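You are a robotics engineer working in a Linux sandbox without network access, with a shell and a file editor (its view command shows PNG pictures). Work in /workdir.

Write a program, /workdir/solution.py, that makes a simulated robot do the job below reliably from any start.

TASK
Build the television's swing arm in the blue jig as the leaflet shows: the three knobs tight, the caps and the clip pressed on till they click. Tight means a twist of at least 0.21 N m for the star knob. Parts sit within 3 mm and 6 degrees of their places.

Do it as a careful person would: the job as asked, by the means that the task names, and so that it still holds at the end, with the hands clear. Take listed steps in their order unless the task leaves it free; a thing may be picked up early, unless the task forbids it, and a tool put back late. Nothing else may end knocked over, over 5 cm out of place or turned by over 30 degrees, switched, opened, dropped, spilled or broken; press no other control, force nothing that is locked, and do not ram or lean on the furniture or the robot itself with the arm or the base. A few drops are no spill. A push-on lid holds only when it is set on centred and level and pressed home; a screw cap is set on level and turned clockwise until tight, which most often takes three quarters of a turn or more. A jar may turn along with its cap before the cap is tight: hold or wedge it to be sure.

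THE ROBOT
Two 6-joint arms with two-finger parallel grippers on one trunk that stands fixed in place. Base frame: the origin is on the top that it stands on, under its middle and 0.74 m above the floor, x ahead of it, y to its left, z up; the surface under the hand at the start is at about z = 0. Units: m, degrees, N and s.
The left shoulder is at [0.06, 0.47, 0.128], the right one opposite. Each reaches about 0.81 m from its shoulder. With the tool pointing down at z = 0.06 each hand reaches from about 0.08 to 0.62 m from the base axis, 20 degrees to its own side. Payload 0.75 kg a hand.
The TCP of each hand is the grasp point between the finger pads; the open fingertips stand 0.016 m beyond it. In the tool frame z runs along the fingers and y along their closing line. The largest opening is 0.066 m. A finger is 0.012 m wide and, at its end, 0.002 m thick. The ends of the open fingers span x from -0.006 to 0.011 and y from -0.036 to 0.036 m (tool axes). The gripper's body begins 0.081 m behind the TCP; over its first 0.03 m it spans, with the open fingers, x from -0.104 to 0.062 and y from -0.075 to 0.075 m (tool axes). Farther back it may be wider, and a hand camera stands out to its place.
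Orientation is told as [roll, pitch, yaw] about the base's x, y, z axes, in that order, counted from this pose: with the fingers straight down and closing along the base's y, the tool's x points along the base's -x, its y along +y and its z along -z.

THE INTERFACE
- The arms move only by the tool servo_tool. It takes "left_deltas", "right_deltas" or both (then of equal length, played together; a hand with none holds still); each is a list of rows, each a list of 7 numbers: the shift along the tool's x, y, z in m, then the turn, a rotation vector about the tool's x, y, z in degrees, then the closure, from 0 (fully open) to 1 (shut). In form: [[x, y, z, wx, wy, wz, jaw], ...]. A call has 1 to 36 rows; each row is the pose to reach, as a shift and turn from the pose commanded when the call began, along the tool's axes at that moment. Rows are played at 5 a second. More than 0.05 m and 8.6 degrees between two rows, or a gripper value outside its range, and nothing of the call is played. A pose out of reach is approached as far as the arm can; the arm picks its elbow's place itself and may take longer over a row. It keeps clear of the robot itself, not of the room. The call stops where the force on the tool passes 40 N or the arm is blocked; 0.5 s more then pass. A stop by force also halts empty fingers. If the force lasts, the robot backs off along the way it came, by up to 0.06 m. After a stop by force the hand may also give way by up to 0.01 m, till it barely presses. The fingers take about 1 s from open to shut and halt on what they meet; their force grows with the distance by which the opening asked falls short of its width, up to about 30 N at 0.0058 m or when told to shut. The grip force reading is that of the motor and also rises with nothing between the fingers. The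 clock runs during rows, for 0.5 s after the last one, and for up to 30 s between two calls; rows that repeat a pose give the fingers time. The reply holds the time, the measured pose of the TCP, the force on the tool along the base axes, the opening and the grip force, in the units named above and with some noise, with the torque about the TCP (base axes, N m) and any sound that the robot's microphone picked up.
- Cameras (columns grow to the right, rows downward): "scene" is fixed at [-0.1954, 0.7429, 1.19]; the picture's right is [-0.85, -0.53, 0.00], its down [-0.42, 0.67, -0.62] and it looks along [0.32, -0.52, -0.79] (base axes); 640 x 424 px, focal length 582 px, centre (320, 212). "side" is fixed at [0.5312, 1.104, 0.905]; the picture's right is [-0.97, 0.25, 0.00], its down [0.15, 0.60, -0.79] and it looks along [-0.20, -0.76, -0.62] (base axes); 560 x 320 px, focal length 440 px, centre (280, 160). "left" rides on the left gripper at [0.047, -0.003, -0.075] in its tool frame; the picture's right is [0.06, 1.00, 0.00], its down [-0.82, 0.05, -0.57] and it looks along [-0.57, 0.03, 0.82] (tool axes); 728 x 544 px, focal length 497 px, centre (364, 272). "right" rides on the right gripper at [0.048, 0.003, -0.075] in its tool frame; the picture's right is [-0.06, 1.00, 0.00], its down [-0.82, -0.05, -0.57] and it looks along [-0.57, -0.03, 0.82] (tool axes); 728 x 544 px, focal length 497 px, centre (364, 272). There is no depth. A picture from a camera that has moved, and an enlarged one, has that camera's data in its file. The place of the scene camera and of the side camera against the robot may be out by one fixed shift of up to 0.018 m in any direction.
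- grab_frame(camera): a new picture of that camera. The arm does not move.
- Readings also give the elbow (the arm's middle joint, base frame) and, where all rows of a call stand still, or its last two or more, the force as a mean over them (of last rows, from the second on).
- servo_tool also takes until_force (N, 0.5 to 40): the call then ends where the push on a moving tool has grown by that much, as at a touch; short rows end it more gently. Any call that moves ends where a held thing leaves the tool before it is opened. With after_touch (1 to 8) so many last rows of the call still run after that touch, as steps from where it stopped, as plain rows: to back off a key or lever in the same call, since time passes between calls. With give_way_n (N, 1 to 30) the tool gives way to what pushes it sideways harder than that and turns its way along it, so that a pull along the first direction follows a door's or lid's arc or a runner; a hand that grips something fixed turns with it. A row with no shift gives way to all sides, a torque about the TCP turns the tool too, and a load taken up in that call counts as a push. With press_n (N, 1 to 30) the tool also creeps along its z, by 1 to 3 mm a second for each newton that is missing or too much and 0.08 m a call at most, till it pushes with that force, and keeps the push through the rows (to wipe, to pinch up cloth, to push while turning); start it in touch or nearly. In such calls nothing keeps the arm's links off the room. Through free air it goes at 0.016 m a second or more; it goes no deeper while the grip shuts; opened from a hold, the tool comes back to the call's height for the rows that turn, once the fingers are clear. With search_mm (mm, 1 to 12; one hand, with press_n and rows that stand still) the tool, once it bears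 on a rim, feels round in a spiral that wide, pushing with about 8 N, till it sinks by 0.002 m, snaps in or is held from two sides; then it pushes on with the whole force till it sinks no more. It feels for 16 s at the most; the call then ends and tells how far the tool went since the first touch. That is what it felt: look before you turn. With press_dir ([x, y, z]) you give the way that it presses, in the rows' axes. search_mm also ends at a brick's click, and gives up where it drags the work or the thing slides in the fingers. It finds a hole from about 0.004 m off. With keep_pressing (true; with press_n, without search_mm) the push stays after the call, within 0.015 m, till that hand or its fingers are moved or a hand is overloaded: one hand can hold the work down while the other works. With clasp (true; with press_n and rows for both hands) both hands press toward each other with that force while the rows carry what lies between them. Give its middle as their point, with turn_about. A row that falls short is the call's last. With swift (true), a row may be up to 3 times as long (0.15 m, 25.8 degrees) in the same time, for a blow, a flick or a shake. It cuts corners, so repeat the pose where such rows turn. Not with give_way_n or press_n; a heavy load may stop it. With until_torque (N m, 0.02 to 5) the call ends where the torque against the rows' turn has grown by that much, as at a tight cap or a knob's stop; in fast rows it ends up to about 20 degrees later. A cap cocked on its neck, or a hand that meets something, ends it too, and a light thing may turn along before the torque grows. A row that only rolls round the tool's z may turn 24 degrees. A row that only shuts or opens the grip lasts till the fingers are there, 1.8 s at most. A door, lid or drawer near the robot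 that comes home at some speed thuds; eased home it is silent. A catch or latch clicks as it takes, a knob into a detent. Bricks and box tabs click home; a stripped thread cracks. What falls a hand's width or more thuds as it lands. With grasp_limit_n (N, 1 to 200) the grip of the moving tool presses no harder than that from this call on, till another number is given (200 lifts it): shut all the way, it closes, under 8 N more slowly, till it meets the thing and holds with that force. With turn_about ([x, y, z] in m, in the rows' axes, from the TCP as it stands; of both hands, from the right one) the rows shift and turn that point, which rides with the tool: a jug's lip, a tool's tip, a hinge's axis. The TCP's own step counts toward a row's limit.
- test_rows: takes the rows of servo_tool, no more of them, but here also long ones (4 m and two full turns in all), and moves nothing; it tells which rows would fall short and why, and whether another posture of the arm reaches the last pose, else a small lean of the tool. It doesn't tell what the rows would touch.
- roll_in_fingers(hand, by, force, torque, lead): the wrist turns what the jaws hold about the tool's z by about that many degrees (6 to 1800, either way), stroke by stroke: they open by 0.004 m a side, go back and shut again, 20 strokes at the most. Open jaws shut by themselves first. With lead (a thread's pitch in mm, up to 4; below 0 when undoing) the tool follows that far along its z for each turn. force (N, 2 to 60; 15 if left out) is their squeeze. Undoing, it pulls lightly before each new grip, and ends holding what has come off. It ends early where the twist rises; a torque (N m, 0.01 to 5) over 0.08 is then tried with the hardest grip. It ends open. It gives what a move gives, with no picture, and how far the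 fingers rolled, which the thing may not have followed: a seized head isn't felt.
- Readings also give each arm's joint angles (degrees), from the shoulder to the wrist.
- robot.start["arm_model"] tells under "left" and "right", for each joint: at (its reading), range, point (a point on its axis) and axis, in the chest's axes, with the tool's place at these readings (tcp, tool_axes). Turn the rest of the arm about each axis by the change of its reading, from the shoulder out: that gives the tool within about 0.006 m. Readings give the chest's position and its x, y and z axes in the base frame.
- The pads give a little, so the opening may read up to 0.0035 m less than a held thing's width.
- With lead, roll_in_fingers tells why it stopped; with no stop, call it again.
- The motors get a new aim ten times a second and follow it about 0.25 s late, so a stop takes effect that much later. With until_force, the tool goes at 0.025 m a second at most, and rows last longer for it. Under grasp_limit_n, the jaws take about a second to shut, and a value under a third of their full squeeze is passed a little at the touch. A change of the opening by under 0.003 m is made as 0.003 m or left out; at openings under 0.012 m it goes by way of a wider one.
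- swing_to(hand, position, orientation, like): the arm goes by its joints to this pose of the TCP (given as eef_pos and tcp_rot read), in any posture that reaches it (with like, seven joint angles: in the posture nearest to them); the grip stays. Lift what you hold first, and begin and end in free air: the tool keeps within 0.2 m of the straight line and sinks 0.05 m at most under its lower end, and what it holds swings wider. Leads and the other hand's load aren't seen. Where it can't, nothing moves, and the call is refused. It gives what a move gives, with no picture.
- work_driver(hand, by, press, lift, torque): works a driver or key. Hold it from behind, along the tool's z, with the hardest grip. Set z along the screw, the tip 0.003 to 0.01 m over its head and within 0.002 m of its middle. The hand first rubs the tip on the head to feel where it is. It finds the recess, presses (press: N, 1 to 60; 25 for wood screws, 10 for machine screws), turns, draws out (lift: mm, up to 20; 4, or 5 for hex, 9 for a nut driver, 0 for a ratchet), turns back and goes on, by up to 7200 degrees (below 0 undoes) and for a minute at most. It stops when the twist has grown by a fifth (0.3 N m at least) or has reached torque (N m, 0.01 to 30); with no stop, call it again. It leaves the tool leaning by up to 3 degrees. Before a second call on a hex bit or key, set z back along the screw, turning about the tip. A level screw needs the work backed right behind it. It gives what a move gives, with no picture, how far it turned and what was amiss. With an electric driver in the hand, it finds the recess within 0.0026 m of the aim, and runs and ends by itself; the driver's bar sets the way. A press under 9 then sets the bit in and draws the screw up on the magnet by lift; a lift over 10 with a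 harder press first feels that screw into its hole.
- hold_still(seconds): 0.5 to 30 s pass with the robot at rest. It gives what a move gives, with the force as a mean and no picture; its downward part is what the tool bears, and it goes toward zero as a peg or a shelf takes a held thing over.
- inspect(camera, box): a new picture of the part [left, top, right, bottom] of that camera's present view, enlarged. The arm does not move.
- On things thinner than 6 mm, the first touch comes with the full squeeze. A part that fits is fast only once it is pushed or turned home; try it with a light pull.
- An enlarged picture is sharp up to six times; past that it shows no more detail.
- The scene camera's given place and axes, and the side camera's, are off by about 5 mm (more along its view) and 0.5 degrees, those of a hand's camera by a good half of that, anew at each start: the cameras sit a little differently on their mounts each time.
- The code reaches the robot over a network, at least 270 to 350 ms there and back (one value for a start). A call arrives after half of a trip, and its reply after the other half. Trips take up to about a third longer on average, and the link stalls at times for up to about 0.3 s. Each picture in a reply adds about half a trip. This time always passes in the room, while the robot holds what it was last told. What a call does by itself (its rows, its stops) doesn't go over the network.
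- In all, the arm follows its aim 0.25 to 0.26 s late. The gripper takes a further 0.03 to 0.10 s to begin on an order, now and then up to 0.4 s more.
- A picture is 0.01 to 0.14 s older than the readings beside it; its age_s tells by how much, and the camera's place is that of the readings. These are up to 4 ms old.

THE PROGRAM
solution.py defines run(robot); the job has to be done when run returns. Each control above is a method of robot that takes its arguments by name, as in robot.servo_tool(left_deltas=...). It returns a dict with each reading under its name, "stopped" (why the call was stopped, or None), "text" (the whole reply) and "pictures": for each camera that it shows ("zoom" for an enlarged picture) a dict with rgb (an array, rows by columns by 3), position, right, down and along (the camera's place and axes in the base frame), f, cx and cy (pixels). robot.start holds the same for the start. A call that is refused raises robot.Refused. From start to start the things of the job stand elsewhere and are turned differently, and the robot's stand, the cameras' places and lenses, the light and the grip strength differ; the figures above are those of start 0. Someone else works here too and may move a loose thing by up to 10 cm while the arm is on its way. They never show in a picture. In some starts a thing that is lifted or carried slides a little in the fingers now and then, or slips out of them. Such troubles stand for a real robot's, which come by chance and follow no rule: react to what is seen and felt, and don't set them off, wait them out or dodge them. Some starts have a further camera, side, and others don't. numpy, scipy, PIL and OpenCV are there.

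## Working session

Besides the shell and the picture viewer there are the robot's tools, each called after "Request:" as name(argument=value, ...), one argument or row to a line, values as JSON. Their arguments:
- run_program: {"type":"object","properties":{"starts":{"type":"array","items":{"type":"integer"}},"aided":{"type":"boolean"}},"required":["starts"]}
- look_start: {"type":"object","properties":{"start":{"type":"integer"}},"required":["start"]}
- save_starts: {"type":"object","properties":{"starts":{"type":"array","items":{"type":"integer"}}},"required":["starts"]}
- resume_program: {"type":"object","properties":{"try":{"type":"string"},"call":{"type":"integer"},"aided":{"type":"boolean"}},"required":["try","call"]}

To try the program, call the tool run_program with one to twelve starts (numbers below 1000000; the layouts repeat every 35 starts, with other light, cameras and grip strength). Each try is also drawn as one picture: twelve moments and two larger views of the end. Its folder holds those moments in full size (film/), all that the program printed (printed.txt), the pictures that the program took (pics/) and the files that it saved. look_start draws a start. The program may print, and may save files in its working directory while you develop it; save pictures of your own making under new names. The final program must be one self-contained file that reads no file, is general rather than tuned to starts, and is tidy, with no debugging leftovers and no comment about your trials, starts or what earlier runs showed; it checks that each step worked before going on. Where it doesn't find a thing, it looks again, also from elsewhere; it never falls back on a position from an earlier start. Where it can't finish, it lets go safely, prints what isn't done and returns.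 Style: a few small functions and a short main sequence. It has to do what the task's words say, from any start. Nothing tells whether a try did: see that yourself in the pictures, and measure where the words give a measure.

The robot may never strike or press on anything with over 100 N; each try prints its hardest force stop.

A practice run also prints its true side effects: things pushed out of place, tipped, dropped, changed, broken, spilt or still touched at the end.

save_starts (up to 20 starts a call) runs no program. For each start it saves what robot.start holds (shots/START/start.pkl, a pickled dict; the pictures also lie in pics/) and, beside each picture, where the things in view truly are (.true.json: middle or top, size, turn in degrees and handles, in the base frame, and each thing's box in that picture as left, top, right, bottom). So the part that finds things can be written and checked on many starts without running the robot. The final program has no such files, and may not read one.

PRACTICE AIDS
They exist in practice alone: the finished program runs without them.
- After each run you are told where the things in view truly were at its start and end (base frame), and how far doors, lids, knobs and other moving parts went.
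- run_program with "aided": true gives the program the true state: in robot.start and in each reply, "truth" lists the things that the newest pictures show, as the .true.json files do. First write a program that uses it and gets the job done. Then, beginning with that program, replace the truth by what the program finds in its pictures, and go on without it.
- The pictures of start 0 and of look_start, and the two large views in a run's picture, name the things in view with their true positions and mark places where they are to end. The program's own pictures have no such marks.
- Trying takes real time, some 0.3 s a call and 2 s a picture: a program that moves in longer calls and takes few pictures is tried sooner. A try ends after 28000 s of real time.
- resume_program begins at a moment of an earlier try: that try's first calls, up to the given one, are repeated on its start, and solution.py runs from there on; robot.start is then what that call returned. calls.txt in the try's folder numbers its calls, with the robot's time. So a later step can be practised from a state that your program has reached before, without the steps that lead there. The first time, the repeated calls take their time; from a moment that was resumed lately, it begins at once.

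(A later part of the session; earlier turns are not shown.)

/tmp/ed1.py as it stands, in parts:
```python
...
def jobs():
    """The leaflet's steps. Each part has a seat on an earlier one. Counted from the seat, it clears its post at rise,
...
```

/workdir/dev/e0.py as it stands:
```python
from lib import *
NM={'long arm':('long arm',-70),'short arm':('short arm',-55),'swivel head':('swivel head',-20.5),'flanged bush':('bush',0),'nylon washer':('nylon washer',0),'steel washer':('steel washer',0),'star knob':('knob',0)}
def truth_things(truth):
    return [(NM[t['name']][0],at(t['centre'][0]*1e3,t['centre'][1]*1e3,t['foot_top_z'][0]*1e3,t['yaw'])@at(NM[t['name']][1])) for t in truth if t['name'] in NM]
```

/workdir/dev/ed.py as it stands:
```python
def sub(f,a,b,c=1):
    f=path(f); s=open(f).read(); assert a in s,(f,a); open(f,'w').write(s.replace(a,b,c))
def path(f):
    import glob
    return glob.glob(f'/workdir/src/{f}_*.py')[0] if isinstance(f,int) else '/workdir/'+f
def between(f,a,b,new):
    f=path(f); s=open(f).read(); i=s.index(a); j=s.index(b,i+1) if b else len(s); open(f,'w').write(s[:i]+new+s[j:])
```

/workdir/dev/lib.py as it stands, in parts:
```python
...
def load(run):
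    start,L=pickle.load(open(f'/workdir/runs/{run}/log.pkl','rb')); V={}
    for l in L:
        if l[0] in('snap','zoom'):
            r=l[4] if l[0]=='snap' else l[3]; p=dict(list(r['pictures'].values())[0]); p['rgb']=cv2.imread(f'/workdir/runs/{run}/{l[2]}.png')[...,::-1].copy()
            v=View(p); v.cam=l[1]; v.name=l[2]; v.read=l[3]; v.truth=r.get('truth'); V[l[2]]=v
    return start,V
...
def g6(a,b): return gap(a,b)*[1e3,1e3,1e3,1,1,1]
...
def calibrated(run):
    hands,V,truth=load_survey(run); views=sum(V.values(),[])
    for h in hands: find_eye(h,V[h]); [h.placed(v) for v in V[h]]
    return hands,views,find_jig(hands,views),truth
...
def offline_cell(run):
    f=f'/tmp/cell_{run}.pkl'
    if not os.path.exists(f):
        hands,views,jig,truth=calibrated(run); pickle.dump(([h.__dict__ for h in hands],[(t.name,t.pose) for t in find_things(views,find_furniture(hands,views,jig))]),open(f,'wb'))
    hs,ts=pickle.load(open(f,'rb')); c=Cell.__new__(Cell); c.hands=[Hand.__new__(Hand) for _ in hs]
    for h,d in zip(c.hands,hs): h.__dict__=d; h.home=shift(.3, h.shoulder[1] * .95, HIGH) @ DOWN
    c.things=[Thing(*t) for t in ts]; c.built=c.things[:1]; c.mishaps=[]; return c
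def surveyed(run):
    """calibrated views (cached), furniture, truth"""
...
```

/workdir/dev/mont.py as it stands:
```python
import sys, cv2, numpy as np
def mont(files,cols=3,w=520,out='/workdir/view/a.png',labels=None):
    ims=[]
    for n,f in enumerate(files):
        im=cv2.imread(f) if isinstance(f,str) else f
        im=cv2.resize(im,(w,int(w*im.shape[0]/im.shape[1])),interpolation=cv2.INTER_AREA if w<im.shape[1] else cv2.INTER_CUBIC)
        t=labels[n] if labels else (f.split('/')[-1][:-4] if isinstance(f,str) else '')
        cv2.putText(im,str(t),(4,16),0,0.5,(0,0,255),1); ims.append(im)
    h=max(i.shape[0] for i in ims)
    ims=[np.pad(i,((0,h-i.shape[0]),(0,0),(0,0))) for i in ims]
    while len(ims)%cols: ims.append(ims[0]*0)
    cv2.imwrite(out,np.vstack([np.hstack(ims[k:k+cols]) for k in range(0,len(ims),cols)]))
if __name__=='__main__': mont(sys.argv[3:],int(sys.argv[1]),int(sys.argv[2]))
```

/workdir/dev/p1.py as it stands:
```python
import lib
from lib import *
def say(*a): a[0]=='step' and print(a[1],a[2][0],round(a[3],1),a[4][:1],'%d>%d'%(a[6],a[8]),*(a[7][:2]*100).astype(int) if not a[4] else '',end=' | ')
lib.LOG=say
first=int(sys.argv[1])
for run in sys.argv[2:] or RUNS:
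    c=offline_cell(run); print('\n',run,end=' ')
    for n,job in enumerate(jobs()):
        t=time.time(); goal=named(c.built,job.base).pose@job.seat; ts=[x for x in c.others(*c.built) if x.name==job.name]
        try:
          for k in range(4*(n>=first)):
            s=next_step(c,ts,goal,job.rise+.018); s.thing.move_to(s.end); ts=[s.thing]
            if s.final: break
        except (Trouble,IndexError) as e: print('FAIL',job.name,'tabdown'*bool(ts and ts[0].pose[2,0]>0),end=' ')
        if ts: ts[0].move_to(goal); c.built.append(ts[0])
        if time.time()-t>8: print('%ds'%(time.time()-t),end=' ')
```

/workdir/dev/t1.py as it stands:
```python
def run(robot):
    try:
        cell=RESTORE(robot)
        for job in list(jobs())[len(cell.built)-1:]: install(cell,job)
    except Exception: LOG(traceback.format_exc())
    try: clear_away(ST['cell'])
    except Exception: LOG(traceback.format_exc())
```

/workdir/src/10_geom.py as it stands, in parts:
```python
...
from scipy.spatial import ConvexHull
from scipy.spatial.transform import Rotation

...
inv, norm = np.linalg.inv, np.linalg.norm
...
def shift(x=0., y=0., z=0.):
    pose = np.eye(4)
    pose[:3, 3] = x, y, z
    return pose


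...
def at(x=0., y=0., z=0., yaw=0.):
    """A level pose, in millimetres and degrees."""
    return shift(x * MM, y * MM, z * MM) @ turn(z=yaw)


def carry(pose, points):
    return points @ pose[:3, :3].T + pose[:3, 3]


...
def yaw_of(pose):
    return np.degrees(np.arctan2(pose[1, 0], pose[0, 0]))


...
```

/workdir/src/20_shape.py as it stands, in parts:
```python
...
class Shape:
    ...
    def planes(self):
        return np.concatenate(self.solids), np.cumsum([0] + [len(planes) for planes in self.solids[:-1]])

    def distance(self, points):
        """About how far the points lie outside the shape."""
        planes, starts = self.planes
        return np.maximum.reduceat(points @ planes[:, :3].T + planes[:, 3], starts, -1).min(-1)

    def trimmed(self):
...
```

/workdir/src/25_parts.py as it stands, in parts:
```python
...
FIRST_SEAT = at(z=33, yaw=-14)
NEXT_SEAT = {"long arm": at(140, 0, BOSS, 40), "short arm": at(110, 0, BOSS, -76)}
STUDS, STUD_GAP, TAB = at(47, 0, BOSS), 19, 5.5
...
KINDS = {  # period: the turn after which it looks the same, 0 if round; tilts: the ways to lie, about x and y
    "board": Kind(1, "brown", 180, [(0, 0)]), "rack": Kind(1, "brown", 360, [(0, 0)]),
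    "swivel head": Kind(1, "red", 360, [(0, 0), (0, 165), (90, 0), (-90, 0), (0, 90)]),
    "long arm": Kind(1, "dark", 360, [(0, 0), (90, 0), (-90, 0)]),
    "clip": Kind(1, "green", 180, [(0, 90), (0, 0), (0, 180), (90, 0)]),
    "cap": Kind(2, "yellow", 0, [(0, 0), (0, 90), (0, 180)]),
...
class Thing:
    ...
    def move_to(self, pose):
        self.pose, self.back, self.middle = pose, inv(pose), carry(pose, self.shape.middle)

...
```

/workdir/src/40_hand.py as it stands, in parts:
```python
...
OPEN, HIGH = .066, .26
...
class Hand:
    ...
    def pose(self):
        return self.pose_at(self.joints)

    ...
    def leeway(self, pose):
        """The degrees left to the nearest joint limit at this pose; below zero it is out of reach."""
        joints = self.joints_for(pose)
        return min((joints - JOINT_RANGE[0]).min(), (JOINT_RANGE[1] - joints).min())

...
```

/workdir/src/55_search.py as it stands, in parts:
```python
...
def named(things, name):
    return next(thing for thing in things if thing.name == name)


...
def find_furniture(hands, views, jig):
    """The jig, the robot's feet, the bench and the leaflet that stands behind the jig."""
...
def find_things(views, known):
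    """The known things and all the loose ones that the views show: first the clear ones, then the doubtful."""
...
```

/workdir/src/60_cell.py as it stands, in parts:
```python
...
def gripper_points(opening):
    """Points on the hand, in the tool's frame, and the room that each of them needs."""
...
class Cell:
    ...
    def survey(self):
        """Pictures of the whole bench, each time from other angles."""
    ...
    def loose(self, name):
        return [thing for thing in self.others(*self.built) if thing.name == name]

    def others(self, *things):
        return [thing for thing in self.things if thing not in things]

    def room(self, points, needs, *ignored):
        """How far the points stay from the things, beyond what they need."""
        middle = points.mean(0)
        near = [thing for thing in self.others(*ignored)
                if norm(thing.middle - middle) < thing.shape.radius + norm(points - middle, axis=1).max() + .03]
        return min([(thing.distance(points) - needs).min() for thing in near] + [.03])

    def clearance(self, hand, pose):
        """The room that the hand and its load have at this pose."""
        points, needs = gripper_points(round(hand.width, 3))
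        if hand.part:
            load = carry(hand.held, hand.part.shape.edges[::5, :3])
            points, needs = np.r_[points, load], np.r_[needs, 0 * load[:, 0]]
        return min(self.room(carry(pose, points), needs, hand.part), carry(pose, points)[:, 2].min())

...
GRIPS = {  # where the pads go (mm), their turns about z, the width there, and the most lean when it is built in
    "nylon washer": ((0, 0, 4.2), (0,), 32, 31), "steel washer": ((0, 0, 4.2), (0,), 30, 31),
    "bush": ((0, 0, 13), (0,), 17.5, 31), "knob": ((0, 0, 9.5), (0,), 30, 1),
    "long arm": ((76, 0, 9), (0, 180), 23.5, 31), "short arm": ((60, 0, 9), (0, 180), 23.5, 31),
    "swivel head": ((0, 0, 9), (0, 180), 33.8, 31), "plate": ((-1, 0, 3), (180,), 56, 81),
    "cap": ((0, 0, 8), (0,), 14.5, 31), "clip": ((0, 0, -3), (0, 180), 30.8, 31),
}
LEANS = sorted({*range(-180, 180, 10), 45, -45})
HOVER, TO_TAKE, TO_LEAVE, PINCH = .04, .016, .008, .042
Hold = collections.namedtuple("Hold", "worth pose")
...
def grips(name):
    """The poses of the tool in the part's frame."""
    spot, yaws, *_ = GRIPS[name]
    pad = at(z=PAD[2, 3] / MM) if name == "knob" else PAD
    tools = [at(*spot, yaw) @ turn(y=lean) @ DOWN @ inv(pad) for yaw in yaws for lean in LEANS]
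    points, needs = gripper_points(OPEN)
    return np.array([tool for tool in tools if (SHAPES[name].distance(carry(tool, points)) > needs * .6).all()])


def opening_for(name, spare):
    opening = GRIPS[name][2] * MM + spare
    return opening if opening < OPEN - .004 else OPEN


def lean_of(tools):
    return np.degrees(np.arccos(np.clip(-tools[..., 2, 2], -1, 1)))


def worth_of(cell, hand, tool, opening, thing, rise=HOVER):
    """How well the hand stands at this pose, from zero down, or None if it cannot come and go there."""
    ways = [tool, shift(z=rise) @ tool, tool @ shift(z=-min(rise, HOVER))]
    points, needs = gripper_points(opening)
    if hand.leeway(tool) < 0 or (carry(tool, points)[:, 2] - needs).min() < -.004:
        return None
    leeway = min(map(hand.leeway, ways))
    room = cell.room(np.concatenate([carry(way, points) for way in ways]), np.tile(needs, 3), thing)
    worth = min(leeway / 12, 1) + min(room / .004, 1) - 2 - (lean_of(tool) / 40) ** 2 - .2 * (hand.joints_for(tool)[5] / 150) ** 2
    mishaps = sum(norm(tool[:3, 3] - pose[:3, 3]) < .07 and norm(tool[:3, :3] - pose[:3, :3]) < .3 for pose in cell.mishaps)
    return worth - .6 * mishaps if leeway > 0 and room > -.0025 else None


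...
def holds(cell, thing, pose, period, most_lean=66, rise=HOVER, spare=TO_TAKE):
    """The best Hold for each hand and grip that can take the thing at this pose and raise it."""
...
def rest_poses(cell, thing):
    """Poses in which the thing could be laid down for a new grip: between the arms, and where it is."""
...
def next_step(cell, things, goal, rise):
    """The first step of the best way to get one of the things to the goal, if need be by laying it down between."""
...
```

```bash
cd /workdir/dev && cat > p3.py <<'EOF'
import lib
from lib import *
import cProfile,pstats
c=offline_cell('011_start12')
for n,job in enumerate(jobs()):
    goal=named(c.built,job.base).pose@job.seat; ts=c.loose(job.name)
    if n==18:
        cProfile.run('next_step(c,ts,goal,job.rise+.018)','/tmp/prof'); pstats.Stats('/tmp/prof').sort_stats('cumtime').print_stats(14)
    ts[0].move_to(goal); c.built.append(ts[0])
print(len(gripper_points(OPEN)[0]))
c=offline_cell('011_start0')
for n,job in enumerate(jobs()):
    goal=named(c.built,job.base).pose@job.seat; ts=c.loose(job.name)
    if n==12:
        t=ts[0]; print(t.pose, len(holds(c,t,t.pose,360)), len(holds(c,t,goal,360,31,job.rise+.018,TO_LEAVE)))
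        for g in grips(t.name):
            tool=t.pose@g
            if lean_of(tool)<66:
                P,N=gripper_points(opening_for(t.name,TO_TAKE)); print(round(lean_of(tool)),[round(h.leeway(tool)) for h in c.hands],sorted([(round(float((o.distance(carry(tool,P))-N).min())*1e3,1),o.name) for o in c.others(t)])[:2])
    ts[0].move_to(goal); c.built.append(ts[0])
EOF
OMP_NUM_THREADS=1 python3 p3.py | cut -c1-150 | grep -v '^$'
```

```text
Sun Jan  3 06:56:40 2027    /tmp/prof
         5807688 function calls (5792777 primitive calls) in 13.222 seconds
   Ordered by: cumulative time
   List reduced from 135 to 14 due to restriction <14>
   ncalls  tottime  percall  cumtime  percall filename:lineno(function)
        1    0.000    0.000   13.222   13.222 {built-in method builtins.exec}
        1    0.000    0.000   13.222   13.222 <string>:1(<module>)
        1    0.003    0.003   13.222   13.222 /workdir/src/60_cell.py:214(next_step)
       74    0.018    0.000   13.178    0.178 /workdir/src/60_cell.py:187(holds)
     8424    0.080    0.000   13.143    0.002 /workdir/src/60_cell.py:168(worth_of)
     5059    0.894    0.000   10.851    0.002 /workdir/src/60_cell.py:88(room)
    47973    0.027    0.000    7.017    0.000 /workdir/src/25_parts.py:145(distance)
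    48049    1.815    0.000    6.585    0.000 /workdir/src/20_shape.py:94(distance)
    48049    3.568    0.000    3.568    0.000 {method 'reduceat' of 'numpy.ufunc' objects}
   417365    3.123    0.000    3.123    0.000 {method 'reduce' of 'numpy.ufunc' objects}
    28305    0.126    0.000    1.872    0.000 /workdir/src/40_hand.py:61(joints_for)
    28305    0.476    0.000    1.677    0.000 /workdir/src/40_hand.py:19(inverse)
    23334    0.056    0.000    1.633    0.000 /workdir/src/40_hand.py:78(leeway)
333
[[ 0.9903 -0.1388 -0.0007  0.1803]
 [ 0.1388  0.9903  0.0054  0.4479]
 [-0.0001 -0.0054  1.     -0.0008]
 [ 0.      0.      0.      1.    ]] 0 8
60 [-18, -14] [(-66.2, "arm's foot"), (63.1, 'plate')]
50 [-21, -12] [(-68.5, "arm's foot"), (61.5, 'plate')]
45 [-21, -11] [(-65.3, "arm's foot"), (60.7, 'plate')]
40 [-20, -11] [(-70.0, "arm's foot"), (59.9, 'plate')]
30 [-17, -11] [(-65.4, "arm's foot"), (57.5, 'plate')]
20 [-12, -11] [(-65.2, "arm's foot"), (55.1, 'plate')]
10 [-6, -11] [(-51.5, "arm's foot"), (52.8, 'plate')]
0 [-1, -11] [(-39.9, "arm's foot"), (50.0, 'plate')]
10 [5, -11] [(-30.8, "arm's foot"), (44.9, 'plate')]
20 [10, -11] [(-20.8, "arm's foot"), (35.6, 'plate')]
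30 [16, -11] [(-3.6, "arm's foot"), (10.5, 'plate')]
40 [21, -11] [(-7.5, 'plate'), (3.7, "arm's foot")]
45 [23, -11] [(-7.3, 'plate'), (3.8, "arm's foot")]
50 [26, -12] [(-10.4, 'plate'), (3.9, "arm's foot")]
60 [30, -14] [(-9.2, 'plate'), (4.3, "arm's foot")]
60 [-8, -13] [(-1.9, 'plate'), (5.3, "arm's foot")]
50 [-7, -12] [(5.2, "arm's foot"), (8.0, 'plate')]
45 [-7, -11] [(5.2, "arm's foot"), (16.9, 'plate')]
40 [-7, -11] [(2.2, "arm's foot"), (18.9, 'plate')]
30 [-5, -11] [(-19.6, "arm's foot"), (31.8, 'plate')]
20 [-3, -11] [(-24.1, "arm's foot"), (37.4, 'plate')]
10 [0, -11] [(-26.9, "arm's foot"), (46.0, 'plate')]
0 [-1, -11] [(-31.6, "arm's foot"), (51.0, 'plate')]
10 [-7, -11] [(-41.9, "arm's foot"), (53.8, 'plate')]
20 [-12, -11] [(-65.1, "arm's foot"), (56.1, 'plate')]
30 [-17, -11] [(-68.1, "arm's foot"), (58.5, 'plate')]
40 [-20, -11] [(-66.8, "arm's foot"), (60.2, 'plate')]
45 [-21, -11] [(-69.3, "arm's foot"), (61.0, 'plate')]
50 [-20, -12] [(-70.8, "arm's foot"), (61.8, 'plate')]
60 [-17, -14] [(-67.5, "arm's foot"), (63.2, 'plate')]
```

```bash
cd /workdir/dev && cat > /tmp/ed2.py <<'EOF'
from ed import *
between(60,'        middle = points.mean(0)\n','    def clearance(','''        things, needs = self.others(*ignored), np.broadcast_to(needs, len(points))
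        near = cdist([thing.middle for thing in things], points) < needs + [[thing.shape.radius + .03] for thing in things]
        return min([(things[k].distance(points[near[k]]) - needs[near[k]]).min() for k in np.flatnonzero(near.any(1))] + [.03])

''')
sub(10,'from scipy.spatial.transform','from scipy.spatial.distance import cdist\nfrom scipy.spatial.transform')
sub(20,'''        return np.maximum.reduceat(points @ planes[:, :3].T + planes[:, 3], starts, -1).min(-1)
''','''        heights = planes[:, :3] @ points.reshape(-1, 3).T + planes[:, 3:]
        return np.min([heights[a:b].max(0) for a, b in zip(starts, [*starts[1:], None])], 0).reshape(points.shape[:-1])
''')
EOF
PYTHONPATH=. python3 /tmp/ed2.py; OMP_NUM_THREADS=1 python3 p3.py | cut -c1-150 | grep -v '^$' | head -20; cat v12.py; ls ../shots/0/pics; python3 -c "
import json,glob
seen={}
for f in glob.glob('/workdir/shots/0/pics/*.true.json'):
    d=json.load(open(f))
    for t in (d if isinstance(d,list) else d.get('things')): seen[t['name']]=t
for t in seen.values(): print({k:v for k,v in t.items() if k not in('box','handles')})
" | cut -c1-220
```

```text
Sun Jan  3 06:56:56 2027    /tmp/prof
         3676008 function calls (3661097 primitive calls) in 4.192 seconds
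   Ordered by: cumulative time
   List reduced from 157 to 14 due to restriction <14>
   ncalls  tottime  percall  cumtime  percall filename:lineno(function)
        1    0.000    0.000    4.192    4.192 {built-in method builtins.exec}
        1    0.000    0.000    4.192    4.192 <string>:1(<module>)
        1    0.003    0.003    4.192    4.192 /workdir/src/60_cell.py:213(next_step)
       74    0.016    0.000    4.170    0.056 /workdir/src/60_cell.py:186(holds)
     8424    0.075    0.000    4.140    0.000 /workdir/src/60_cell.py:167(worth_of)
     5059    0.339    0.000    1.908    0.000 /workdir/src/60_cell.py:88(room)
    28305    0.120    0.000    1.812    0.000 /workdir/src/40_hand.py:61(joints_for)
    28305    0.459    0.000    1.626    0.000 /workdir/src/40_hand.py:19(inverse)
    23334    0.054    0.000    1.590    0.000 /workdir/src/40_hand.py:78(leeway)
    21888    0.015    0.000    1.160    0.000 /workdir/src/25_parts.py:145(distance)
51727/36817    0.015    0.000    1.021    0.000 {built-in method builtins.min}
    21964    0.566    0.000    1.015    0.000 /workdir/src/20_shape.py:94(distance)
    57126    0.102    0.000    0.447    0.000 /workdir/src/10_geom.py:42(turn)
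   236745    0.397    0.000    0.397    0.000 {method 'reduce' of 'numpy.ufunc' objects}
333
import lib
from lib import *
import e0
ALL=RUNS+['024_start%d'%k for k in(9,13,15,17,19,20,23,27,11,26)]+['017_start7']
a=sys.argv[1:]
runs=ALL[int(a[0])::2] if a[0] in'01' else a
for run in runs:
    sc={}; lib.LOG=lambda n,f: sc.__setitem__(n,[round(float(x[1] if n!='washers' else x),2) for x in f])
    views,furn,truth=surveyed(run); t=time.time(); things=find_things(views,furn); bad=[]
    for n,T in e0.truth_things(truth):
        d=min([(norm(gap(T,t.pose)[:3])*1e3,t.pose[2,2]) for t in things if t.name==n]+[(999,0)])
        if d[0]>9 or d[1]<.99: bad.append((n,T[:2,3],np.round(d,2)))
    tp=[t for t in truth if 'television' in t['name']][0]
    print(run,round(time.time()-t),'s',bad or '','MISSING',[n for n,k in KINDS.items() if sum(t.name==n for t in things)<k.count],'low',{n:s for n,s in sc.items() if n in KINDS and n!='plate' and (min(s[:KINDS[n].count]+[1])<.55 or len(s)>KINDS[n].count)},
      'plate',sc['plate'],tp['tilt'],[(((t.pose@SHEET_MIDDLE@at(-11.3))[:3,3]*1e3-np.array(tp['centre'])*1e3).round().tolist(),round(np.degrees(np.arccos(t.pose[2,2]))),round(float(t.pose[2,0]),1)) for t in things if t.name=='plate'],flush=True)
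000_left.json
000_left.png
000_left.true.json
000_right.json
000_right.png
000_right.true.json
000_scene.json
000_scene.png
000_scene.true.json
000_side.json
000_side.png
000_side.true.json
{'name': 'nylon washer', 'centre': [0.19, -0.383, 0.02], 'size': [0.032, 0.032, 0.004], 'yaw': 62.0, 'tilt': 0, 'foot_top_z': [0.018, 0.022]}
{'name': 'flanged bush', 'centre': [0.438, -0.411, 0.012], 'size': [0.028, 0.028, 0.023], 'yaw': -56.0, 'tilt': 0, 'foot_top_z': [0.0, 0.023]}
{'name': 'long arm', 'centre': [0.586, 0.289, 0.035], 'size': [0.174, 0.034, 0.07], 'yaw': 99.0, 'tilt': 0, 'foot_top_z': [0.0, 0.071]}
{'name': 'steel washer', 'centre': [0.246, -0.413, 0.02], 'size': [0.03, 0.03, 0.004], 'yaw': 62.0, 'tilt': 0, 'foot_top_z': [0.018, 0.022]}
{'name': 'short arm', 'centre': [0.215, 0.295, 0.035], 'size': [0.144, 0.034, 0.07], 'yaw': 178.0, 'tilt': 0, 'foot_top_z': [0.0, 0.071]}
{'name': 'swivel head', 'centre': [0.203, 0.452, 0.02], 'size': [0.075, 0.056, 0.039], 'yaw': 8.0, 'tilt': 0, 'foot_top_z': [0.0, 0.039]}
{'name': 'television plate', 'centre': [0.348, 0.418, 0.013], 'size': [0.026, 0.114, 0.096], 'yaw': -131.0, 'tilt': 90, 'foot_top_z': [0.0, 0.026]}
{'name': 'star knob', 'centre': [0.425, -0.493, 0.009], 'size': [0.033, 0.033, 0.017], 'yaw': -52.0, 'tilt': 0, 'foot_top_z': [0.0, 0.017]}
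```

```bash
cd /workdir/dev && cat e0.py; python3 -c "
import json,glob,collections,pickle
for s in (0,1,2,7):
  seen={}
  for f in glob.glob(f'/workdir/shots/{s}/pics/*.true.json'):
    d=json.load(open(f))
    for t in (d if isinstance(d,list) else d.get('things')): seen[t['name'],tuple(t['centre'])]=t
  print(s,collections.Counter(k[0] for k in seen))
print(collections.Counter(t['name'] for t in pickle.load(open('/workdir/runs/025_start2/survey.pkl','rb'))[1]))
"
```

```text
from lib import *
NM={'long arm':('long arm',-70),'short arm':('short arm',-55),'swivel head':('swivel head',-20.5),'flanged bush':('bush',0),'nylon washer':('nylon washer',0),'steel washer':('steel washer',0),'star knob':('knob',0)}
def truth_things(truth):
    return [(NM[t['name']][0],at(t['centre'][0]*1e3,t['centre'][1]*1e3,t['foot_top_z'][0]*1e3,t['yaw'])@at(NM[t['name']][1])) for t in truth if t['name'] in NM]
0 Counter({'nylon washer': 3, 'flanged bush': 3, 'steel washer': 3, 'star knob': 3, 'long arm': 1, 'short arm': 1, 'swivel head': 1, 'television plate': 1})
1 Counter({'nylon washer': 3, 'flanged bush': 3, 'steel washer': 3, 'star knob': 3, 'long arm': 1, 'short arm': 1, 'swivel head': 1, 'television plate': 1})
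2 Counter({'nylon washer': 3, 'flanged bush': 3, 'steel washer': 3, 'star knob': 3, 'long arm': 1, 'short arm': 1, 'swivel head': 1, 'television plate': 1})
7 Counter({'nylon washer': 3, 'flanged bush': 3, 'steel washer': 3, 'star knob': 3, 'long arm': 1, 'short arm': 1, 'swivel head': 1, 'television plate': 1})
Counter({'nylon washer': 3, 'flanged bush': 3, 'steel washer': 3, 'star knob': 3, 'long arm': 1, 'short arm': 1, 'swivel head': 1, 'television plate': 1})
```

```bash
cd /workdir/dev && cat > p4.py <<'EOF'
import lib
from lib import *
import e0
c=offline_cell('011_start0'); base=[t for t in c.things if t.name in("pole","arm's foot")]
for h in c.hands: h.flaws=np.zeros(12)
for s in range(35):
    seen={}
    for f in glob.glob(f'/workdir/shots/{s}/pics/*.true.json'):
        d=json.load(open(f))
        for t in (d if isinstance(d,list) else d.get('things')): seen[t['name'],tuple(t['centre'])]=t
    ts=[Thing(*x) for x in e0.truth_things(seen.values())]; c.things=base+ts; out=[]
    pl=[t for t in seen.values() if 'plate' in t['name']][0]
    for t in ts:
        d=min(norm((t.middle-h.shoulder)[:2]) for h in c.hands)
        if d<.2 or d>.52:
            H=holds(c,t,t.pose,KINDS[t.name].period); w=max([h.worth for h in H.values()]+[-99])
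            if w<-.6: out.append(f'{t.name} d={d:.3f} n={len(H)} w={w:.1f}')
    d=min(norm((pl['centre']-h.shoulder)[:2]) for h in c.hands)
    if d<.2: out.append(f'PLATE d={d:.3f} tilt {pl["tilt"]}')
    if out: print(s,out)
EOF
python3 p4.py
```

```text
0 ['swivel head d=0.144 n=3 w=-1.0']
2 ['PLATE d=0.196 tilt 90']
8 ['bush d=0.125 n=5 w=-1.0']
12 ['swivel head d=0.185 n=13 w=-1.0']
21 ['swivel head d=0.149 n=5 w=-1.0']
33 ['PLATE d=0.176 tilt 90']
```

```bash
cd /workdir/dev && cat > /tmp/ed3.py <<'EOF'
from ed import *
sub(60,'LEANS = sorted({*range(-180, 180, 10), 45, -45})\n','')
sub(60,'for lean in LEANS]','for lean in range(-180, 180, 5)]')
sub(60,'''    """How well the hand stands at this pose, from zero down, or None if it cannot come and go there."""''','''    """How well the hand stands at this pose, from zero down, or None if it cannot come and go there.
    Each mishap makes it shun poses like that one, and put up with less room."""''')
sub(60,'room > -.0025 else None','room > -.0025 * (1 + len(cell.mishaps)) else None')
sub('dev/lib.py',"hands,views,jig,truth=calibrated(run); pickle.dump(([h.__dict__ for h in hands],[(t.name,t.pose) for t in find_things(views,find_furniture(hands,views,jig))]),open(f,'wb'))","views,furn,truth=surveyed(run); hands=[views[0].hand,views[-1].hand]; x=([h.__dict__ for h in hands],[(t.name,t.pose) for t in find_things(views,furn)]); pickle.dump(x,open(f,'wb'))")
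EOF
PYTHONPATH=. python3 /tmp/ed3.py; rm -f /tmp/cell_*.pkl; export OMP_NUM_THREADS=1
cat > p1.sh <<'EOF'
#!/bin/bash
cd /workdir/dev; export OMP_NUM_THREADS=1
printf '%s\n' "$@" | xargs -P2 -n1 python3 p1.py 0 2>&1 | sed -E 's/(nylon washer|steel washer|bush|knob|cap|clip|long arm|short arm|swivel head) [lr] -?0\.[0-9] f [0-9]+>[0-9]+ +\| //g; s/nylon washer/ny/g; s/steel washer/st/g; s/swivel //g; s/ arm//g; s/  +/ /g'
EOF
chmod +x p1.sh; time ./p1.sh 011_start{0,3,5,8,11,12,21,22} 025_start{1,2,4,6,10,16,18,29,31,34}
```

```text
 011_start3 short l -1.1 0>0 17 -5 | ny r -1.2 f 0>0 | head l -1.1 0>0 19 0 | plate l -5.6 25>24 11 -5 | plate r -3.2 f 60>30 | clip r -4.8 5>4 21 -2 | clip r -3.7 45>44 21 -3 | 15s 
 011_start0 ny r -1.5 f 24>25 | st r -1.3 f 24>25 | knob r -1.0 0>0 17 0 | ny r -1.6 f 15>14 | head l -4.6 35>34 22 4 | knob r -1.2 10>10 17 0 | plate l -5.2 1>0 11 -8 | plate r -4.0 f 60>29 | clip l -4.8 0>0 21 -2 | clip r -3.8 45>44 21 -3 | 18s 
 011_start5 knob r -1.0 0>0 11 -9 | short l -1.2 0>0 11 -14 | ny r -1.2 f 5>4 | head l -1.1 0>0 12 -1 | FAIL plate tabdown cap r -1.5 f 29>29 | clip r -5.1 0>0 10 5 | clip l -4.4 39>50 39 0 | 18s 
 011_start8 ny r -1.6 0>0 17 0 | bush r -1.1 0>0 17 0 | 10s st r -1.5 0>0 17 0 | knob r -1.0 0>0 21 -3 | knob r -1.1 4>4 21 -3 | ny r -1.1 f 5>4 | bush r -1.2 f 29>29 | head l -1.0 0>0 17 2 | knob r -1.2 10>10 17 0 | FAIL plate tabdown cap l -2.1 f 29>29 | cap l -1.3 f 24>25 | clip l -5.0 0>0 44 34 | clip l -3.9 34>55 17 0 | 17s 
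 011_start12 short l -1.3 0>0 10 0 | ny r -1.2 f 0>0 | head l -3.4 29>29 15 5 | plate l -5.0 3>4 15 15 | plate r -3.7 f 50>39 | clip l -3.8 45>44 15 3 | 
 011_start11 ny r -1.6 0>0 17 0 | bush r -1.1 0>0 17 0 | 10s st r -1.5 0>0 17 0 | knob r -1.0 0>0 21 -3 | knob r -1.3 14>14 21 -3 | ny r -1.1 f 4>4 | FAIL head knob r -1.8 19>19 17 0 | FAIL plate tabdown cap l -2.1 f 29>29 | 8s cap l -1.2 f 25>25 | clip l -5.1 0>0 50 15 | clip l -4.0 34>55 17 0 | 17s 
 011_start21 ny r -1.5 f 24>25 | long l -2.0 f 15>15 | st r -1.3 f 25>25 | knob r -1.0 0>0 17 0 | ny r -1.1 f 4>5 | head l -3.5 40>39 12 1 | knob r -3.8 34>35 21 -3 | plate l -8.1 18>20 19 0 | plate r -6.6 4>4 11 -5 | plate r -3.9 f 60>30 | cap l -1.7 10>10 17 0 | clip r -3.8 44>44 21 -3 | 8s 
 011_start22 long l -2.2 f 24>25 | ny r -1.0 f 4>4 | head l -1.3 10>10 13 0 | FAIL plate tabdown clip r -3.9 34>55 38 -21 | 8s 
 025_start1 ny r -1.6 0>0 17 0 | bush r -1.1 0>0 17 0 | 10s st r -1.5 0>0 17 0 | knob r -1.0 0>0 21 -3 | ny r -1.1 f 5>4 | head l -2.1 29>29 18 1 | knob l -1.1 5>4 17 0 | FAIL plate cap r -1.1 f 20>19 | cap r -1.3 f 15>14 | clip r -3.9 45>44 21 -3 | 8s 
 025_start2 ny r -1.6 0>0 17 0 | bush r -1.1 0>0 17 0 | 10s st r -1.5 0>0 17 0 | knob r -1.0 0>0 17 0 | ny r -1.1 f 5>4 | head l -1.0 0>0 17 2 | knob r -1.1 10>10 17 0 | plate l -4.7 f 25>65 | cap r -1.4 f 14>14 | cap l -1.6 f 29>29 | clip l -4.8 0>0 47 7 | clip l -3.7 45>44 47 7 | 16s 
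 025_start4 ny r -1.6 0>0 17 0 | st r -1.5 0>0 17 0 | knob r -1.0 0>0 17 0 | ny r -1.8 f 14>14 | head l -1.0 0>0 17 2 | plate l -3.2 f 35>54 | cap l -2.0 f 29>29 | cap l -1.2 f 24>25 | clip l -5.8 15>14 17 0 | clip r -4.2 55>34 21 3 | 16s 
 025_start6 ny r -1.6 0>0 11 -9 | st r -1.5 0>0 17 0 | ny r -1.0 f 5>4 | head l -2.1 29>29 18 1 | FAIL plate cap r -1.1 f 14>14 | cap r -1.2 f 14>14 | clip l -4.8 0>0 18 10 | clip l -3.8 39>50 18 10 | 17s 
 025_start10 ny r -1.6 0>0 17 0 | st r -1.5 0>0 17 0 | knob r -1.0 0>0 17 0 | short l -2.4 30>29 6 -8 | knob r -1.0 0>0 17 0 | ny r -1.2 f 0>0 | head l -1.1 0>0 21 0 | knob l -1.1 10>10 17 0 | plate l -3.3 f 35>54 | cap r -1.4 f 14>14 | cap l -1.9 f 29>29 | clip r -5.0 0>0 18 6 | clip l -3.9 34>55 18 6 | 16s 
 025_start16 ny r -1.5 f 24>25 | st r -1.3 f 24>25 | knob r -1.0 0>0 21 0 | ny r -1.0 f 4>4 | head l -1.2 4>4 13 -6 | knob r -2.0 25>25 21 0 | FAIL plate tabdown clip l -4.7 0>0 45 6 | clip r -3.7 45>44 21 -3 | 14s 
 025_start18 st l -1.0 f 19>19 | ny r -1.2 0>0 15 0 | st r -1.5 0>0 17 0 | knob r -1.0 0>0 21 -3 | ny r -2.1 0>0 17 0 | ny l -1.1 f 0>0 | st r -1.3 f 24>25 | knob r -1.3 14>14 21 -3 | plate l -3.6 f 33>54 | clip l -3.8 39>50 15 23 | 
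 025_start29 ny r -1.6 0>0 11 8 | st r -1.5 0>0 11 8 | knob r -1.0 0>0 21 3 | knob r -1.0 0>0 15 3 | ny r -1.1 f 4>4 | head l -1.0 0>0 15 5 | knob l -1.3 15>14 15 3 | FAIL plate tabdown cap r -1.4 f 9>10 | cap l -1.2 f 25>25 | clip l -4.8 0>0 48 25 | clip l -3.8 50>39 48 25 | 14s 
 025_start31 ny r -1.6 0>0 15 3 | st r -1.5 0>0 15 3 | ny r -2.0 f 15>14 | head l -1.1 0>0 13 -6 | plate l -4.6 15>14 53 34 | plate l -3.0 f 40>49 | cap l -1.6 0>0 15 3 | clip l -3.8 44>44 11 8 | 8s 
 025_start34 ny r -1.5 f 24>25 | st r -1.2 f 20>19 | knob r -1.0 0>0 17 0 | short l -1.1 0>0 17 -5 | ny r -1.6 f 15>14 | head l -1.0 0>0 17 2 | knob l -1.2 10>10 17 0 | plate l -6.4 5>4 11 -5 | plate r -3.6 f 60>29 | cap l -1.9 14>14 17 0 | clip l -3.9 34>55 39 29 | 
real	9m15.976s
user	17m28.369s
sys	0m6.827s
```

```bash
cd /workdir/dev && grep -h " step " ../runs/025_start34/log.txt | head -3 | cut -c1-200; cat > p5.py <<'EOF'
import lib
from lib import *
for run in sys.argv[2:]:
  c=offline_cell(run); print(run)
  for n,job in enumerate(jobs()):
    goal=named(c.built,job.base).pose@job.seat; ts=c.loose(job.name)
    if n==int(sys.argv[1]):
        t=ts[0]; print(g6(np.eye(4),t.pose), len(holds(c,t,t.pose,360)), len(holds(c,t,goal,360,GRIPS[t.name][3],job.rise+.018,TO_LEAVE)), len(rest_poses(c,t)))
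        for pose,sp in ((t.pose,TO_TAKE),(goal,TO_LEAVE)):
          for k,g in enumerate(grips(t.name)):
            tool=pose@g
            if lean_of(tool)<82:
                P,N=gripper_points(opening_for(t.name,sp)); print(' ',k,round(lean_of(tool)),[[round(h.leeway(w)) for w in (tool,shift(z=.034)@tool,tool@shift(z=-.034))] for h in c.hands],sorted([(round(float((o.distance(carry(tool,P))-N).min())*1e3,1),o.name) for o in c.others(t)])[:2],round((carry(tool,P)[:,2]-N).min()*1e3))
          print()
    ts[0].move_to(goal); c.built.append(ts[0])
EOF
python3 p5.py 15 025_start1 025_start6
```

```text
[54 98s] step nylon washer right -1.58 final [ 0.209 -0.309  0.02 ] 19.6171 [0.338 0.105 0.033] 20.0 [ 64.144  51.673  44.337   2.37   62.275 -13.692]
[173 443s] step nylon washer left -0.63 final [ 0.184  0.051 -0.001] 0.47 [0.338 0.105 0.033] 0.0 [-54.34   26.348  87.672   2.819  64.362  30.684]
[196 514s] step bush left -0.01 final [ 0.211 -0.076  0.001] 0.6075 [0.338 0.105 0.037] 0.0 [-54.132  25.432  86.545   2.819  66.405  -9.108]
025_start1
[601.1516 362.3276  16.4951  78.5204  63.8182 -77.6174] 12 2 24
  0 76 [[-4, 0, -8], [-17, -15, -17]] [(-50.4, 'leaflet'), (26.5, 'rack')] -25
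  1 71 [[-1, 2, -4], [-16, -13, -15]] [(-52.9, 'leaflet'), (29.5, 'rack')] -17
  2 66 [[1, 5, -1], [-15, -12, -14]] [(-49.9, 'leaflet'), (31.7, 'rack')] -8
  3 61 [[4, 7, 2], [-14, -11, -12]] [(-55.1, 'leaflet'), (31.4, 'rack')] 0
  4 56 [[6, 9, 5], [-12, -11, -11]] [(-51.3, 'leaflet'), (30.6, 'rack')] 9
  5 51 [[8, 11, 8], [-11, -11, -11]] [(-46.6, 'leaflet'), (29.3, 'rack')] 9
  6 46 [[11, 13, 10], [-11, -11, -11]] [(-41.0, 'leaflet'), (31.8, 'rack')] 9
  7 41 [[12, 15, 13], [-11, -11, -11]] [(-34.5, 'leaflet'), (33.4, 'rack')] 9
  8 36 [[14, 16, 15], [-11, -11, -11]] [(-27.3, 'leaflet'), (35.5, 'rack')] 10
  9 31 [[16, 18, 16], [-11, -11, -11]] [(-19.3, 'leaflet'), (37.5, 'rack')] 10
  10 26 [[17, 19, 18], [-11, -11, -11]] [(-12.9, 'leaflet'), (39.7, 'rack')] 10
  11 21 [[18, 20, 19], [-11, -11, -11]] [(-7.9, 'leaflet'), (41.6, 'rack')] 10
  12 16 [[19, 20, 20], [-11, -11, -11]] [(-5.3, 'leaflet'), (42.1, 'rack')] 11
  13 11 [[19, 21, 21], [-11, -11, -11]] [(1.4, 'leaflet'), (44.3, 'rack')] 11
  14 6 [[19, 21, 21], [-11, -11, -11]] [(10.8, 'leaflet'), (46.5, 'rack')] 12
  15 1 [[19, 21, 21], [-11, -11, -11]] [(20.8, 'leaflet'), (47.6, 'rack')] 12
  16 4 [[19, 21, 21], [-11, -11, -11]] [(30.8, 'leaflet'), (48.3, 'rack')] 12
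  17 9 [[19, 20, 20], [-11, -11, -11]] [(38.3, 'leaflet'), (48.9, 'rack')] 12
  18 14 [[18, 20, 20], [-11, -11, -11]] [(46.2, 'leaflet'), (49.6, 'rack')] 11
  19 19 [[17, 19, 18], [-11, -11, -11]] [(50.3, 'rack'), (54.4, 'leaflet')] 11
  20 24 [[16, 18, 17], [-11, -11, -11]] [(50.1, 'rack'), (62.8, 'leaflet')] 11
  21 29 [[15, 17, 15], [-11, -11, -11]] [(50.3, 'rack'), (71.4, 'leaflet')] 11
  22 34 [[13, 15, 13], [-11, -11, -11]] [(48.6, 'rack'), (78.4, 'leaflet')] 11
  23 39 [[11, 14, 11], [-11, -11, -11]] [(46.8, 'rack'), (78.4, 'leaflet')] 11
  24 44 [[9, 12, 9], [-13, -14, -14]] [(46.0, 'rack'), (78.5, 'leaflet')] 7
  25 49 [[7, 10, 6], [-17, -18, -18]] [(46.5, 'rack'), (78.6, 'leaflet')] -6
  26 54 [[5, 8, 3], [-20, -22, -21]] [(47.0, 'rack'), (78.7, 'leaflet')] -19
  27 59 [[2, 5, 0], [-24, -26, -25]] [(44.9, 'rack'), (79.0, 'leaflet')] -32
  28 64 [[0, 3, -4], [-28, -29, -29]] [(45.5, 'rack'), (79.2, 'leaflet')] -44
  29 69 [[-3, 1, -8], [-31, -32, -32]] [(44.9, 'rack'), (79.6, 'leaflet')] -56
  30 74 [[-6, -2, -13], [-34, -35, -35]] [(44.8, 'rack'), (80.0, 'leaflet')] -68

  0 15 [[-11, -11, -11], [21, 15, 13]] [(4.7, 'swivel head'), (13.9, 'jig')] 119
  1 20 [[-11, -11, -11], [14, 8, 6]] [(4.2, 'swivel head'), (13.8, 'knob')] 118
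  2 25 [[-11, -11, -11], [7, 0, -4]] [(4.2, 'swivel head'), (13.6, 'knob')] 118
  3 30 [[-11, -11, -11], [0, -8, -19]] [(4.2, 'swivel head'), (13.5, 'jig')] 118
  4 35 [[-11, -11, -11], [-8, -18, -22]] [(3.2, 'swivel head'), (13.2, 'jig')] 118
  5 40 [[-11, -11, -11], [-19, -26, -25]] [(2.9, 'swivel head'), (13.2, 'jig')] 118
  6 45 [[-11, -11, -11], [-27, -30, -28]] [(2.9, 'swivel head'), (12.0, 'jig')] 112
  7 50 [[-11, -11, -11], [-30, -33, -32]] [(2.9, 'swivel head'), (11.3, 'jig')] 99
  8 55 [[-11, -11, -11], [-33, -36, -35]] [(2.9, 'swivel head'), (10.7, 'jig')] 86
  9 60 [[-11, -11, -11], [-37, -39, -38]] [(2.9, 'swivel head'), (10.4, 'jig')] 73
  10 65 [[-11, -11, -11], [-40, -42, -41]] [(2.9, 'swivel head'), (10.4, 'jig')] 61
  11 70 [[-11, -11, -11], [-43, -45, -43]] [(2.9, 'swivel head'), (10.4, 'jig')] 49
  12 75 [[-11, -11, -11], [-45, -47, -46]] [(2.7, 'swivel head'), (10.4, 'jig')] 38
  13 80 [[-11, -11, -11], [-48, -49, -48]] [(2.4, 'swivel head'), (6.9, 'short arm')] 27

025_start6
[ 310.3542  493.1359   15.9378 -111.2628   27.663   110.1609] 15 2 22
  0 75 [[-3, -13, -3], [-16, -14, -15]] [(-19.7, "arm's foot"), (111.5, 'rack')] -26
  1 70 [[-4, -5, -6], [-15, -13, -14]] [(-18.6, "arm's foot"), (111.3, 'rack')] -17
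  2 65 [[-12, -5, -6], [-14, -12, -13]] [(-20.4, "arm's foot"), (111.1, 'rack')] -9
  3 60 [[-5, -5, -5], [-13, -11, -12]] [(-18.2, "arm's foot"), (111.0, 'rack')] 0
  4 55 [[-5, -4, -5], [-12, -11, -11]] [(-20.0, "arm's foot"), (110.9, 'rack')] 8
  5 50 [[-4, -2, -4], [-11, -11, -11]] [(-13.7, "arm's foot"), (110.8, 'rack')] 8
  6 45 [[-3, 0, -3], [-11, -11, -11]] [(-10.1, "arm's foot"), (110.8, 'rack')] 8
  7 40 [[-1, 2, -1], [-11, -11, -11]] [(-0.7, "arm's foot"), (109.5, 'rack')] 8
  8 35 [[1, 4, 2], [-11, -11, -11]] [(4.6, "arm's foot"), (108.1, 'rack')] 8
  9 30 [[3, 7, 4], [-11, -11, -11]] [(17.1, "arm's foot"), (101.8, 'rack')] 9
  10 25 [[6, 9, 7], [-11, -11, -11]] [(26.9, "arm's foot"), (95.4, 'rack')] 9
  11 20 [[8, 12, 10], [-11, -11, -11]] [(35.2, "arm's foot"), (91.0, 'rack')] 9
  12 15 [[11, 15, 13], [-11, -11, -11]] [(43.6, "arm's foot"), (85.3, 'rack')] 10
  13 10 [[14, 17, 16], [-11, -11, -11]] [(53.2, "arm's foot"), (80.7, 'rack')] 10
  14 5 [[17, 20, 20], [-11, -11, -11]] [(62.7, "arm's foot"), (78.0, 'rack')] 11
  15 1 [[20, 23, 23], [-11, -11, -11]] [(70.5, "arm's foot"), (73.2, 'rack')] 11
  16 5 [[23, 26, 26], [-11, -11, -11]] [(67.4, 'rack'), (79.1, "arm's foot")] 11
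  17 10 [[26, 29, 30], [-11, -11, -11]] [(62.5, 'rack'), (85.9, "arm's foot")] 11
  18 15 [[29, 32, 33], [-11, -11, -11]] [(57.9, 'rack'), (93.0, "arm's foot")] 10
  19 20 [[32, 34, 36], [-11, -11, -11]] [(46.0, 'rack'), (100.3, "arm's foot")] 10
  20 25 [[35, 37, 40], [-11, -11, -11]] [(33.7, 'rack'), (107.8, "arm's foot")] 10
  21 30 [[38, 40, 43], [-11, -11, -11]] [(21.4, 'rack'), (113.7, "arm's foot")] 10
  22 35 [[40, 41, 41], [-11, -11, -11]] [(8.8, 'rack'), (117.6, "arm's foot")] 10
  23 40 [[43, 37, 36], [-11, -11, -11]] [(-4.0, 'rack'), (115.5, 'leaflet')] 10
  24 45 [[39, 33, 32], [-11, -11, -11]] [(-5.3, 'rack'), (113.7, 'leaflet')] 5
  25 50 [[34, 29, 28], [-12, -11, -11]] [(-7.5, 'rack'), (112.6, 'leaflet')] -8
  26 55 [[30, 25, 24], [-12, -11, -11]] [(-11.3, 'rack'), (100.2, 'leaflet')] -21
  27 60 [[26, 22, 20], [-13, -11, -12]] [(-11.1, 'rack'), (85.5, 'leaflet')] -34
  28 65 [[22, 18, 16], [-14, -12, -13]] [(-9.0, 'rack'), (82.0, 'leaflet')] -46
  29 70 [[19, 14, 13], [-15, -13, -15]] [(-10.0, 'rack'), (79.3, 'leaflet')] -58
  30 75 [[15, 11, 9], [-16, -14, -16]] [(-12.2, 'rack'), (77.6, 'leaflet')] -70

  0 15 [[-11, -11, -11], [20, 14, 13]] [(4.7, 'swivel head'), (13.9, 'jig')] 119
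  1 20 [[-11, -11, -11], [13, 7, 5]] [(4.2, 'swivel head'), (13.8, 'knob')] 118
  2 25 [[-11, -11, -11], [6, -1, -5]] [(4.2, 'swivel head'), (13.6, 'knob')] 118
  3 30 [[-11, -11, -11], [-1, -9, -19]] [(4.2, 'swivel head'), (13.5, 'jig')] 118
  4 35 [[-11, -11, -11], [-10, -22, -22]] [(3.2, 'swivel head'), (13.2, 'jig')] 118
  5 40 [[-11, -11, -11], [-24, -27, -25]] [(2.9, 'swivel head'), (13.2, 'jig')] 118
  6 45 [[-11, -11, -11], [-27, -30, -29]] [(2.9, 'swivel head'), (12.0, 'jig')] 112
  7 50 [[-11, -11, -11], [-30, -33, -32]] [(2.9, 'swivel head'), (11.3, 'jig')] 99
  8 55 [[-11, -11, -11], [-34, -36, -35]] [(2.9, 'swivel head'), (10.7, 'jig')] 86
  9 60 [[-11, -11, -11], [-37, -40, -38]] [(2.9, 'swivel head'), (10.4, 'jig')] 73
  10 65 [[-11, -11, -11], [-40, -43, -41]] [(2.9, 'swivel head'), (10.4, 'jig')] 61
  11 70 [[-11, -11, -11], [-43, -45, -44]] [(2.9, 'swivel head'), (10.4, 'jig')] 49
  12 75 [[-11, -11, -11], [-46, -48, -46]] [(2.7, 'swivel head'), (10.4, 'jig')] 38
  13 80 [[-11, -11, -11], [-48, -50, -49]] [(2.4, 'swivel head'), (6.9, 'short arm')] 27
```

```bash
cd /workdir/dev && cat > p6.py <<'EOF'
from lib import *
import re
st=pickle.load(open('/workdir/shots/0/start.pkl','rb')); print(st['arm_model']['right']['range'],st['arm_model']['right']['at'])
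c=offline_cell('011_start0'); job=list(jobs())[15]; R={}
for h in c.hands: h.flaws=np.zeros(12)
for f in glob.glob('/tmp/cal_*.pkl'):
    hs,ts=pickle.load(open(f,'rb')); R[int(re.search(r'start(\d+)',f)[1])]=ts[0][1]
for s in sorted(R):
    goal=R[s]@FIRST_SEAT@at(z=7)@NEXT_SEAT['long arm']@at(z=7)@NEXT_SEAT['short arm']@at(z=7)@STUDS
    L=lambda h,k:round(min(h.leeway(shift(z=z)@goal@grips('plate')[k]) for z in(0,.034)))
    print(s,(goal[:2,3]*1e3).round(),round(yaw_of(goal)),'R',[L(c.hands[1],k) for k in range(0,6)],'L',[L(c.hands[0],k) for k in range(1,14,2)])
EOF
python3 p6.py
```

```text
[[-175.0, 175.0], [-104.0, 70.0], [0.0, 0.0], [2.0, 178.0], [-175.0, 175.0], [-105.0, 126.0], [-175.0, 175.0]] [8.79, -1.27, 0.0, 85.26, -0.09, 96.68, 8.68]
0 [ 316. -161.] -140 R [24, 18, 12, 6, 0, -6] L [-11, -11, -11, -11, -11, -11, -11]
1 [ 318. -112.] -140 R [18, 12, 5, -3, -11, -24] L [-11, -11, -11, -11, -11, -11, -11]
2 [317. -59.] -140 R [9, -1, -12, -15, -19, -22] L [-11, -11, 3, 12, 13, 11, 8]
3 [ 316. -258.] -140 R [29, 24, 19, 14, 9, 5] L [-11, -11, -11, -11, -11, -11, -11]
4 [317. -60.] -140 R [10, -1, -12, -15, -19, -22] L [-11, -11, 3, 12, 13, 11, 8]
5 [ 267. -212.] -140 R [29, 24, 19, 15, 10, 5] L [-11, -11, -11, -11, -11, -11, -11]
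6 [ 317. -110.] -140 R [18, 11, 4, -3, -11, -24] L [-11, -11, -11, -11, -11, -11, -11]
7 [266. -60.] -140 R [16, 9, 2, -7, -19, -22] L [12, 21, 25, 24, 23, 20, 17]
8 [317. -59.] -140 R [9, -1, -12, -15, -19, -22] L [-11, -11, 3, 12, 14, 11, 8]
9 [317. -61.] -140 R [10, 0, -12, -15, -19, -22] L [-11, -11, 1, 11, 13, 11, 8]
10 [317. -59.] -140 R [9, -1, -12, -15, -19, -22] L [-11, -11, 3, 12, 13, 11, 8]
11 [315. -60.] -140 R [10, 0, -12, -15, -19, -22] L [-11, -11, 4, 12, 14, 12, 9]
12 [ 266. -308.] -140 R [32, 28, 23, 19, 15, 11] L [-11, -11, -11, -11, -11, -11, -11]
13 [316. -64.] -139 R [11, 1, -12, -16, -19, -22] L [-11, -11, 0, 11, 13, 11, 8]
15 [ 315. -156.] -140 R [23, 17, 11, 5, -1, -7] L [-11, -11, -11, -11, -11, -11, -11]
16 [ 318. -160.] -140 R [23, 17, 11, 5, 0, -6] L [-11, -11, -11, -11, -11, -11, -11]
17 [317. -60.] -140 R [10, -1, -12, -15, -19, -22] L [-11, -11, 3, 12, 14, 11, 9]
18 [316.  39.] -140 R [-11, -11, -11, -12, -16, -19] L [35, 35, 35, 33, 30, 27, 23]
19 [316. -59.] -140 R [10, -1, -12, -15, -19, -22] L [-11, -11, 3, 12, 14, 11, 8]
20 [ 316. -106.] -140 R [18, 11, 4, -4, -12, -24] L [-11, -11, -11, -11, -11, -11, -11]
21 [ 318. -164.] -140 R [24, 18, 12, 6, 0, -6] L [-11, -11, -11, -11, -11, -11, -11]
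22 [ 267. -210.] -140 R [29, 24, 19, 15, 10, 5] L [-11, -11, -11, -11, -11, -11, -11]
23 [ 317. -262.] -140 R [29, 24, 19, 14, 9, 5] L [-11, -11, -11, -11, -11, -11, -11]
26 [317. -57.] -140 R [9, -2, -12, -15, -19, -22] L [-11, -11, 4, 13, 14, 11, 9]
27 [ 316. -159.] -140 R [23, 17, 11, 6, 0, -6] L [-11, -11, -11, -11, -11, -11, -11]
29 [317. -60.] -140 R [10, -1, -12, -15, -19, -22] L [-11, -11, 3, 12, 13, 11, 8]
31 [ 267. -110.] -140 R [23, 17, 11, 5, -1, -7] L [-11, -11, -11, 2, 11, 10, 8]
34 [ 317. -160.] -140 R [23, 17, 11, 5, 0, -6] L [-11, -11, -11, -11, -11, -11, -11]
```

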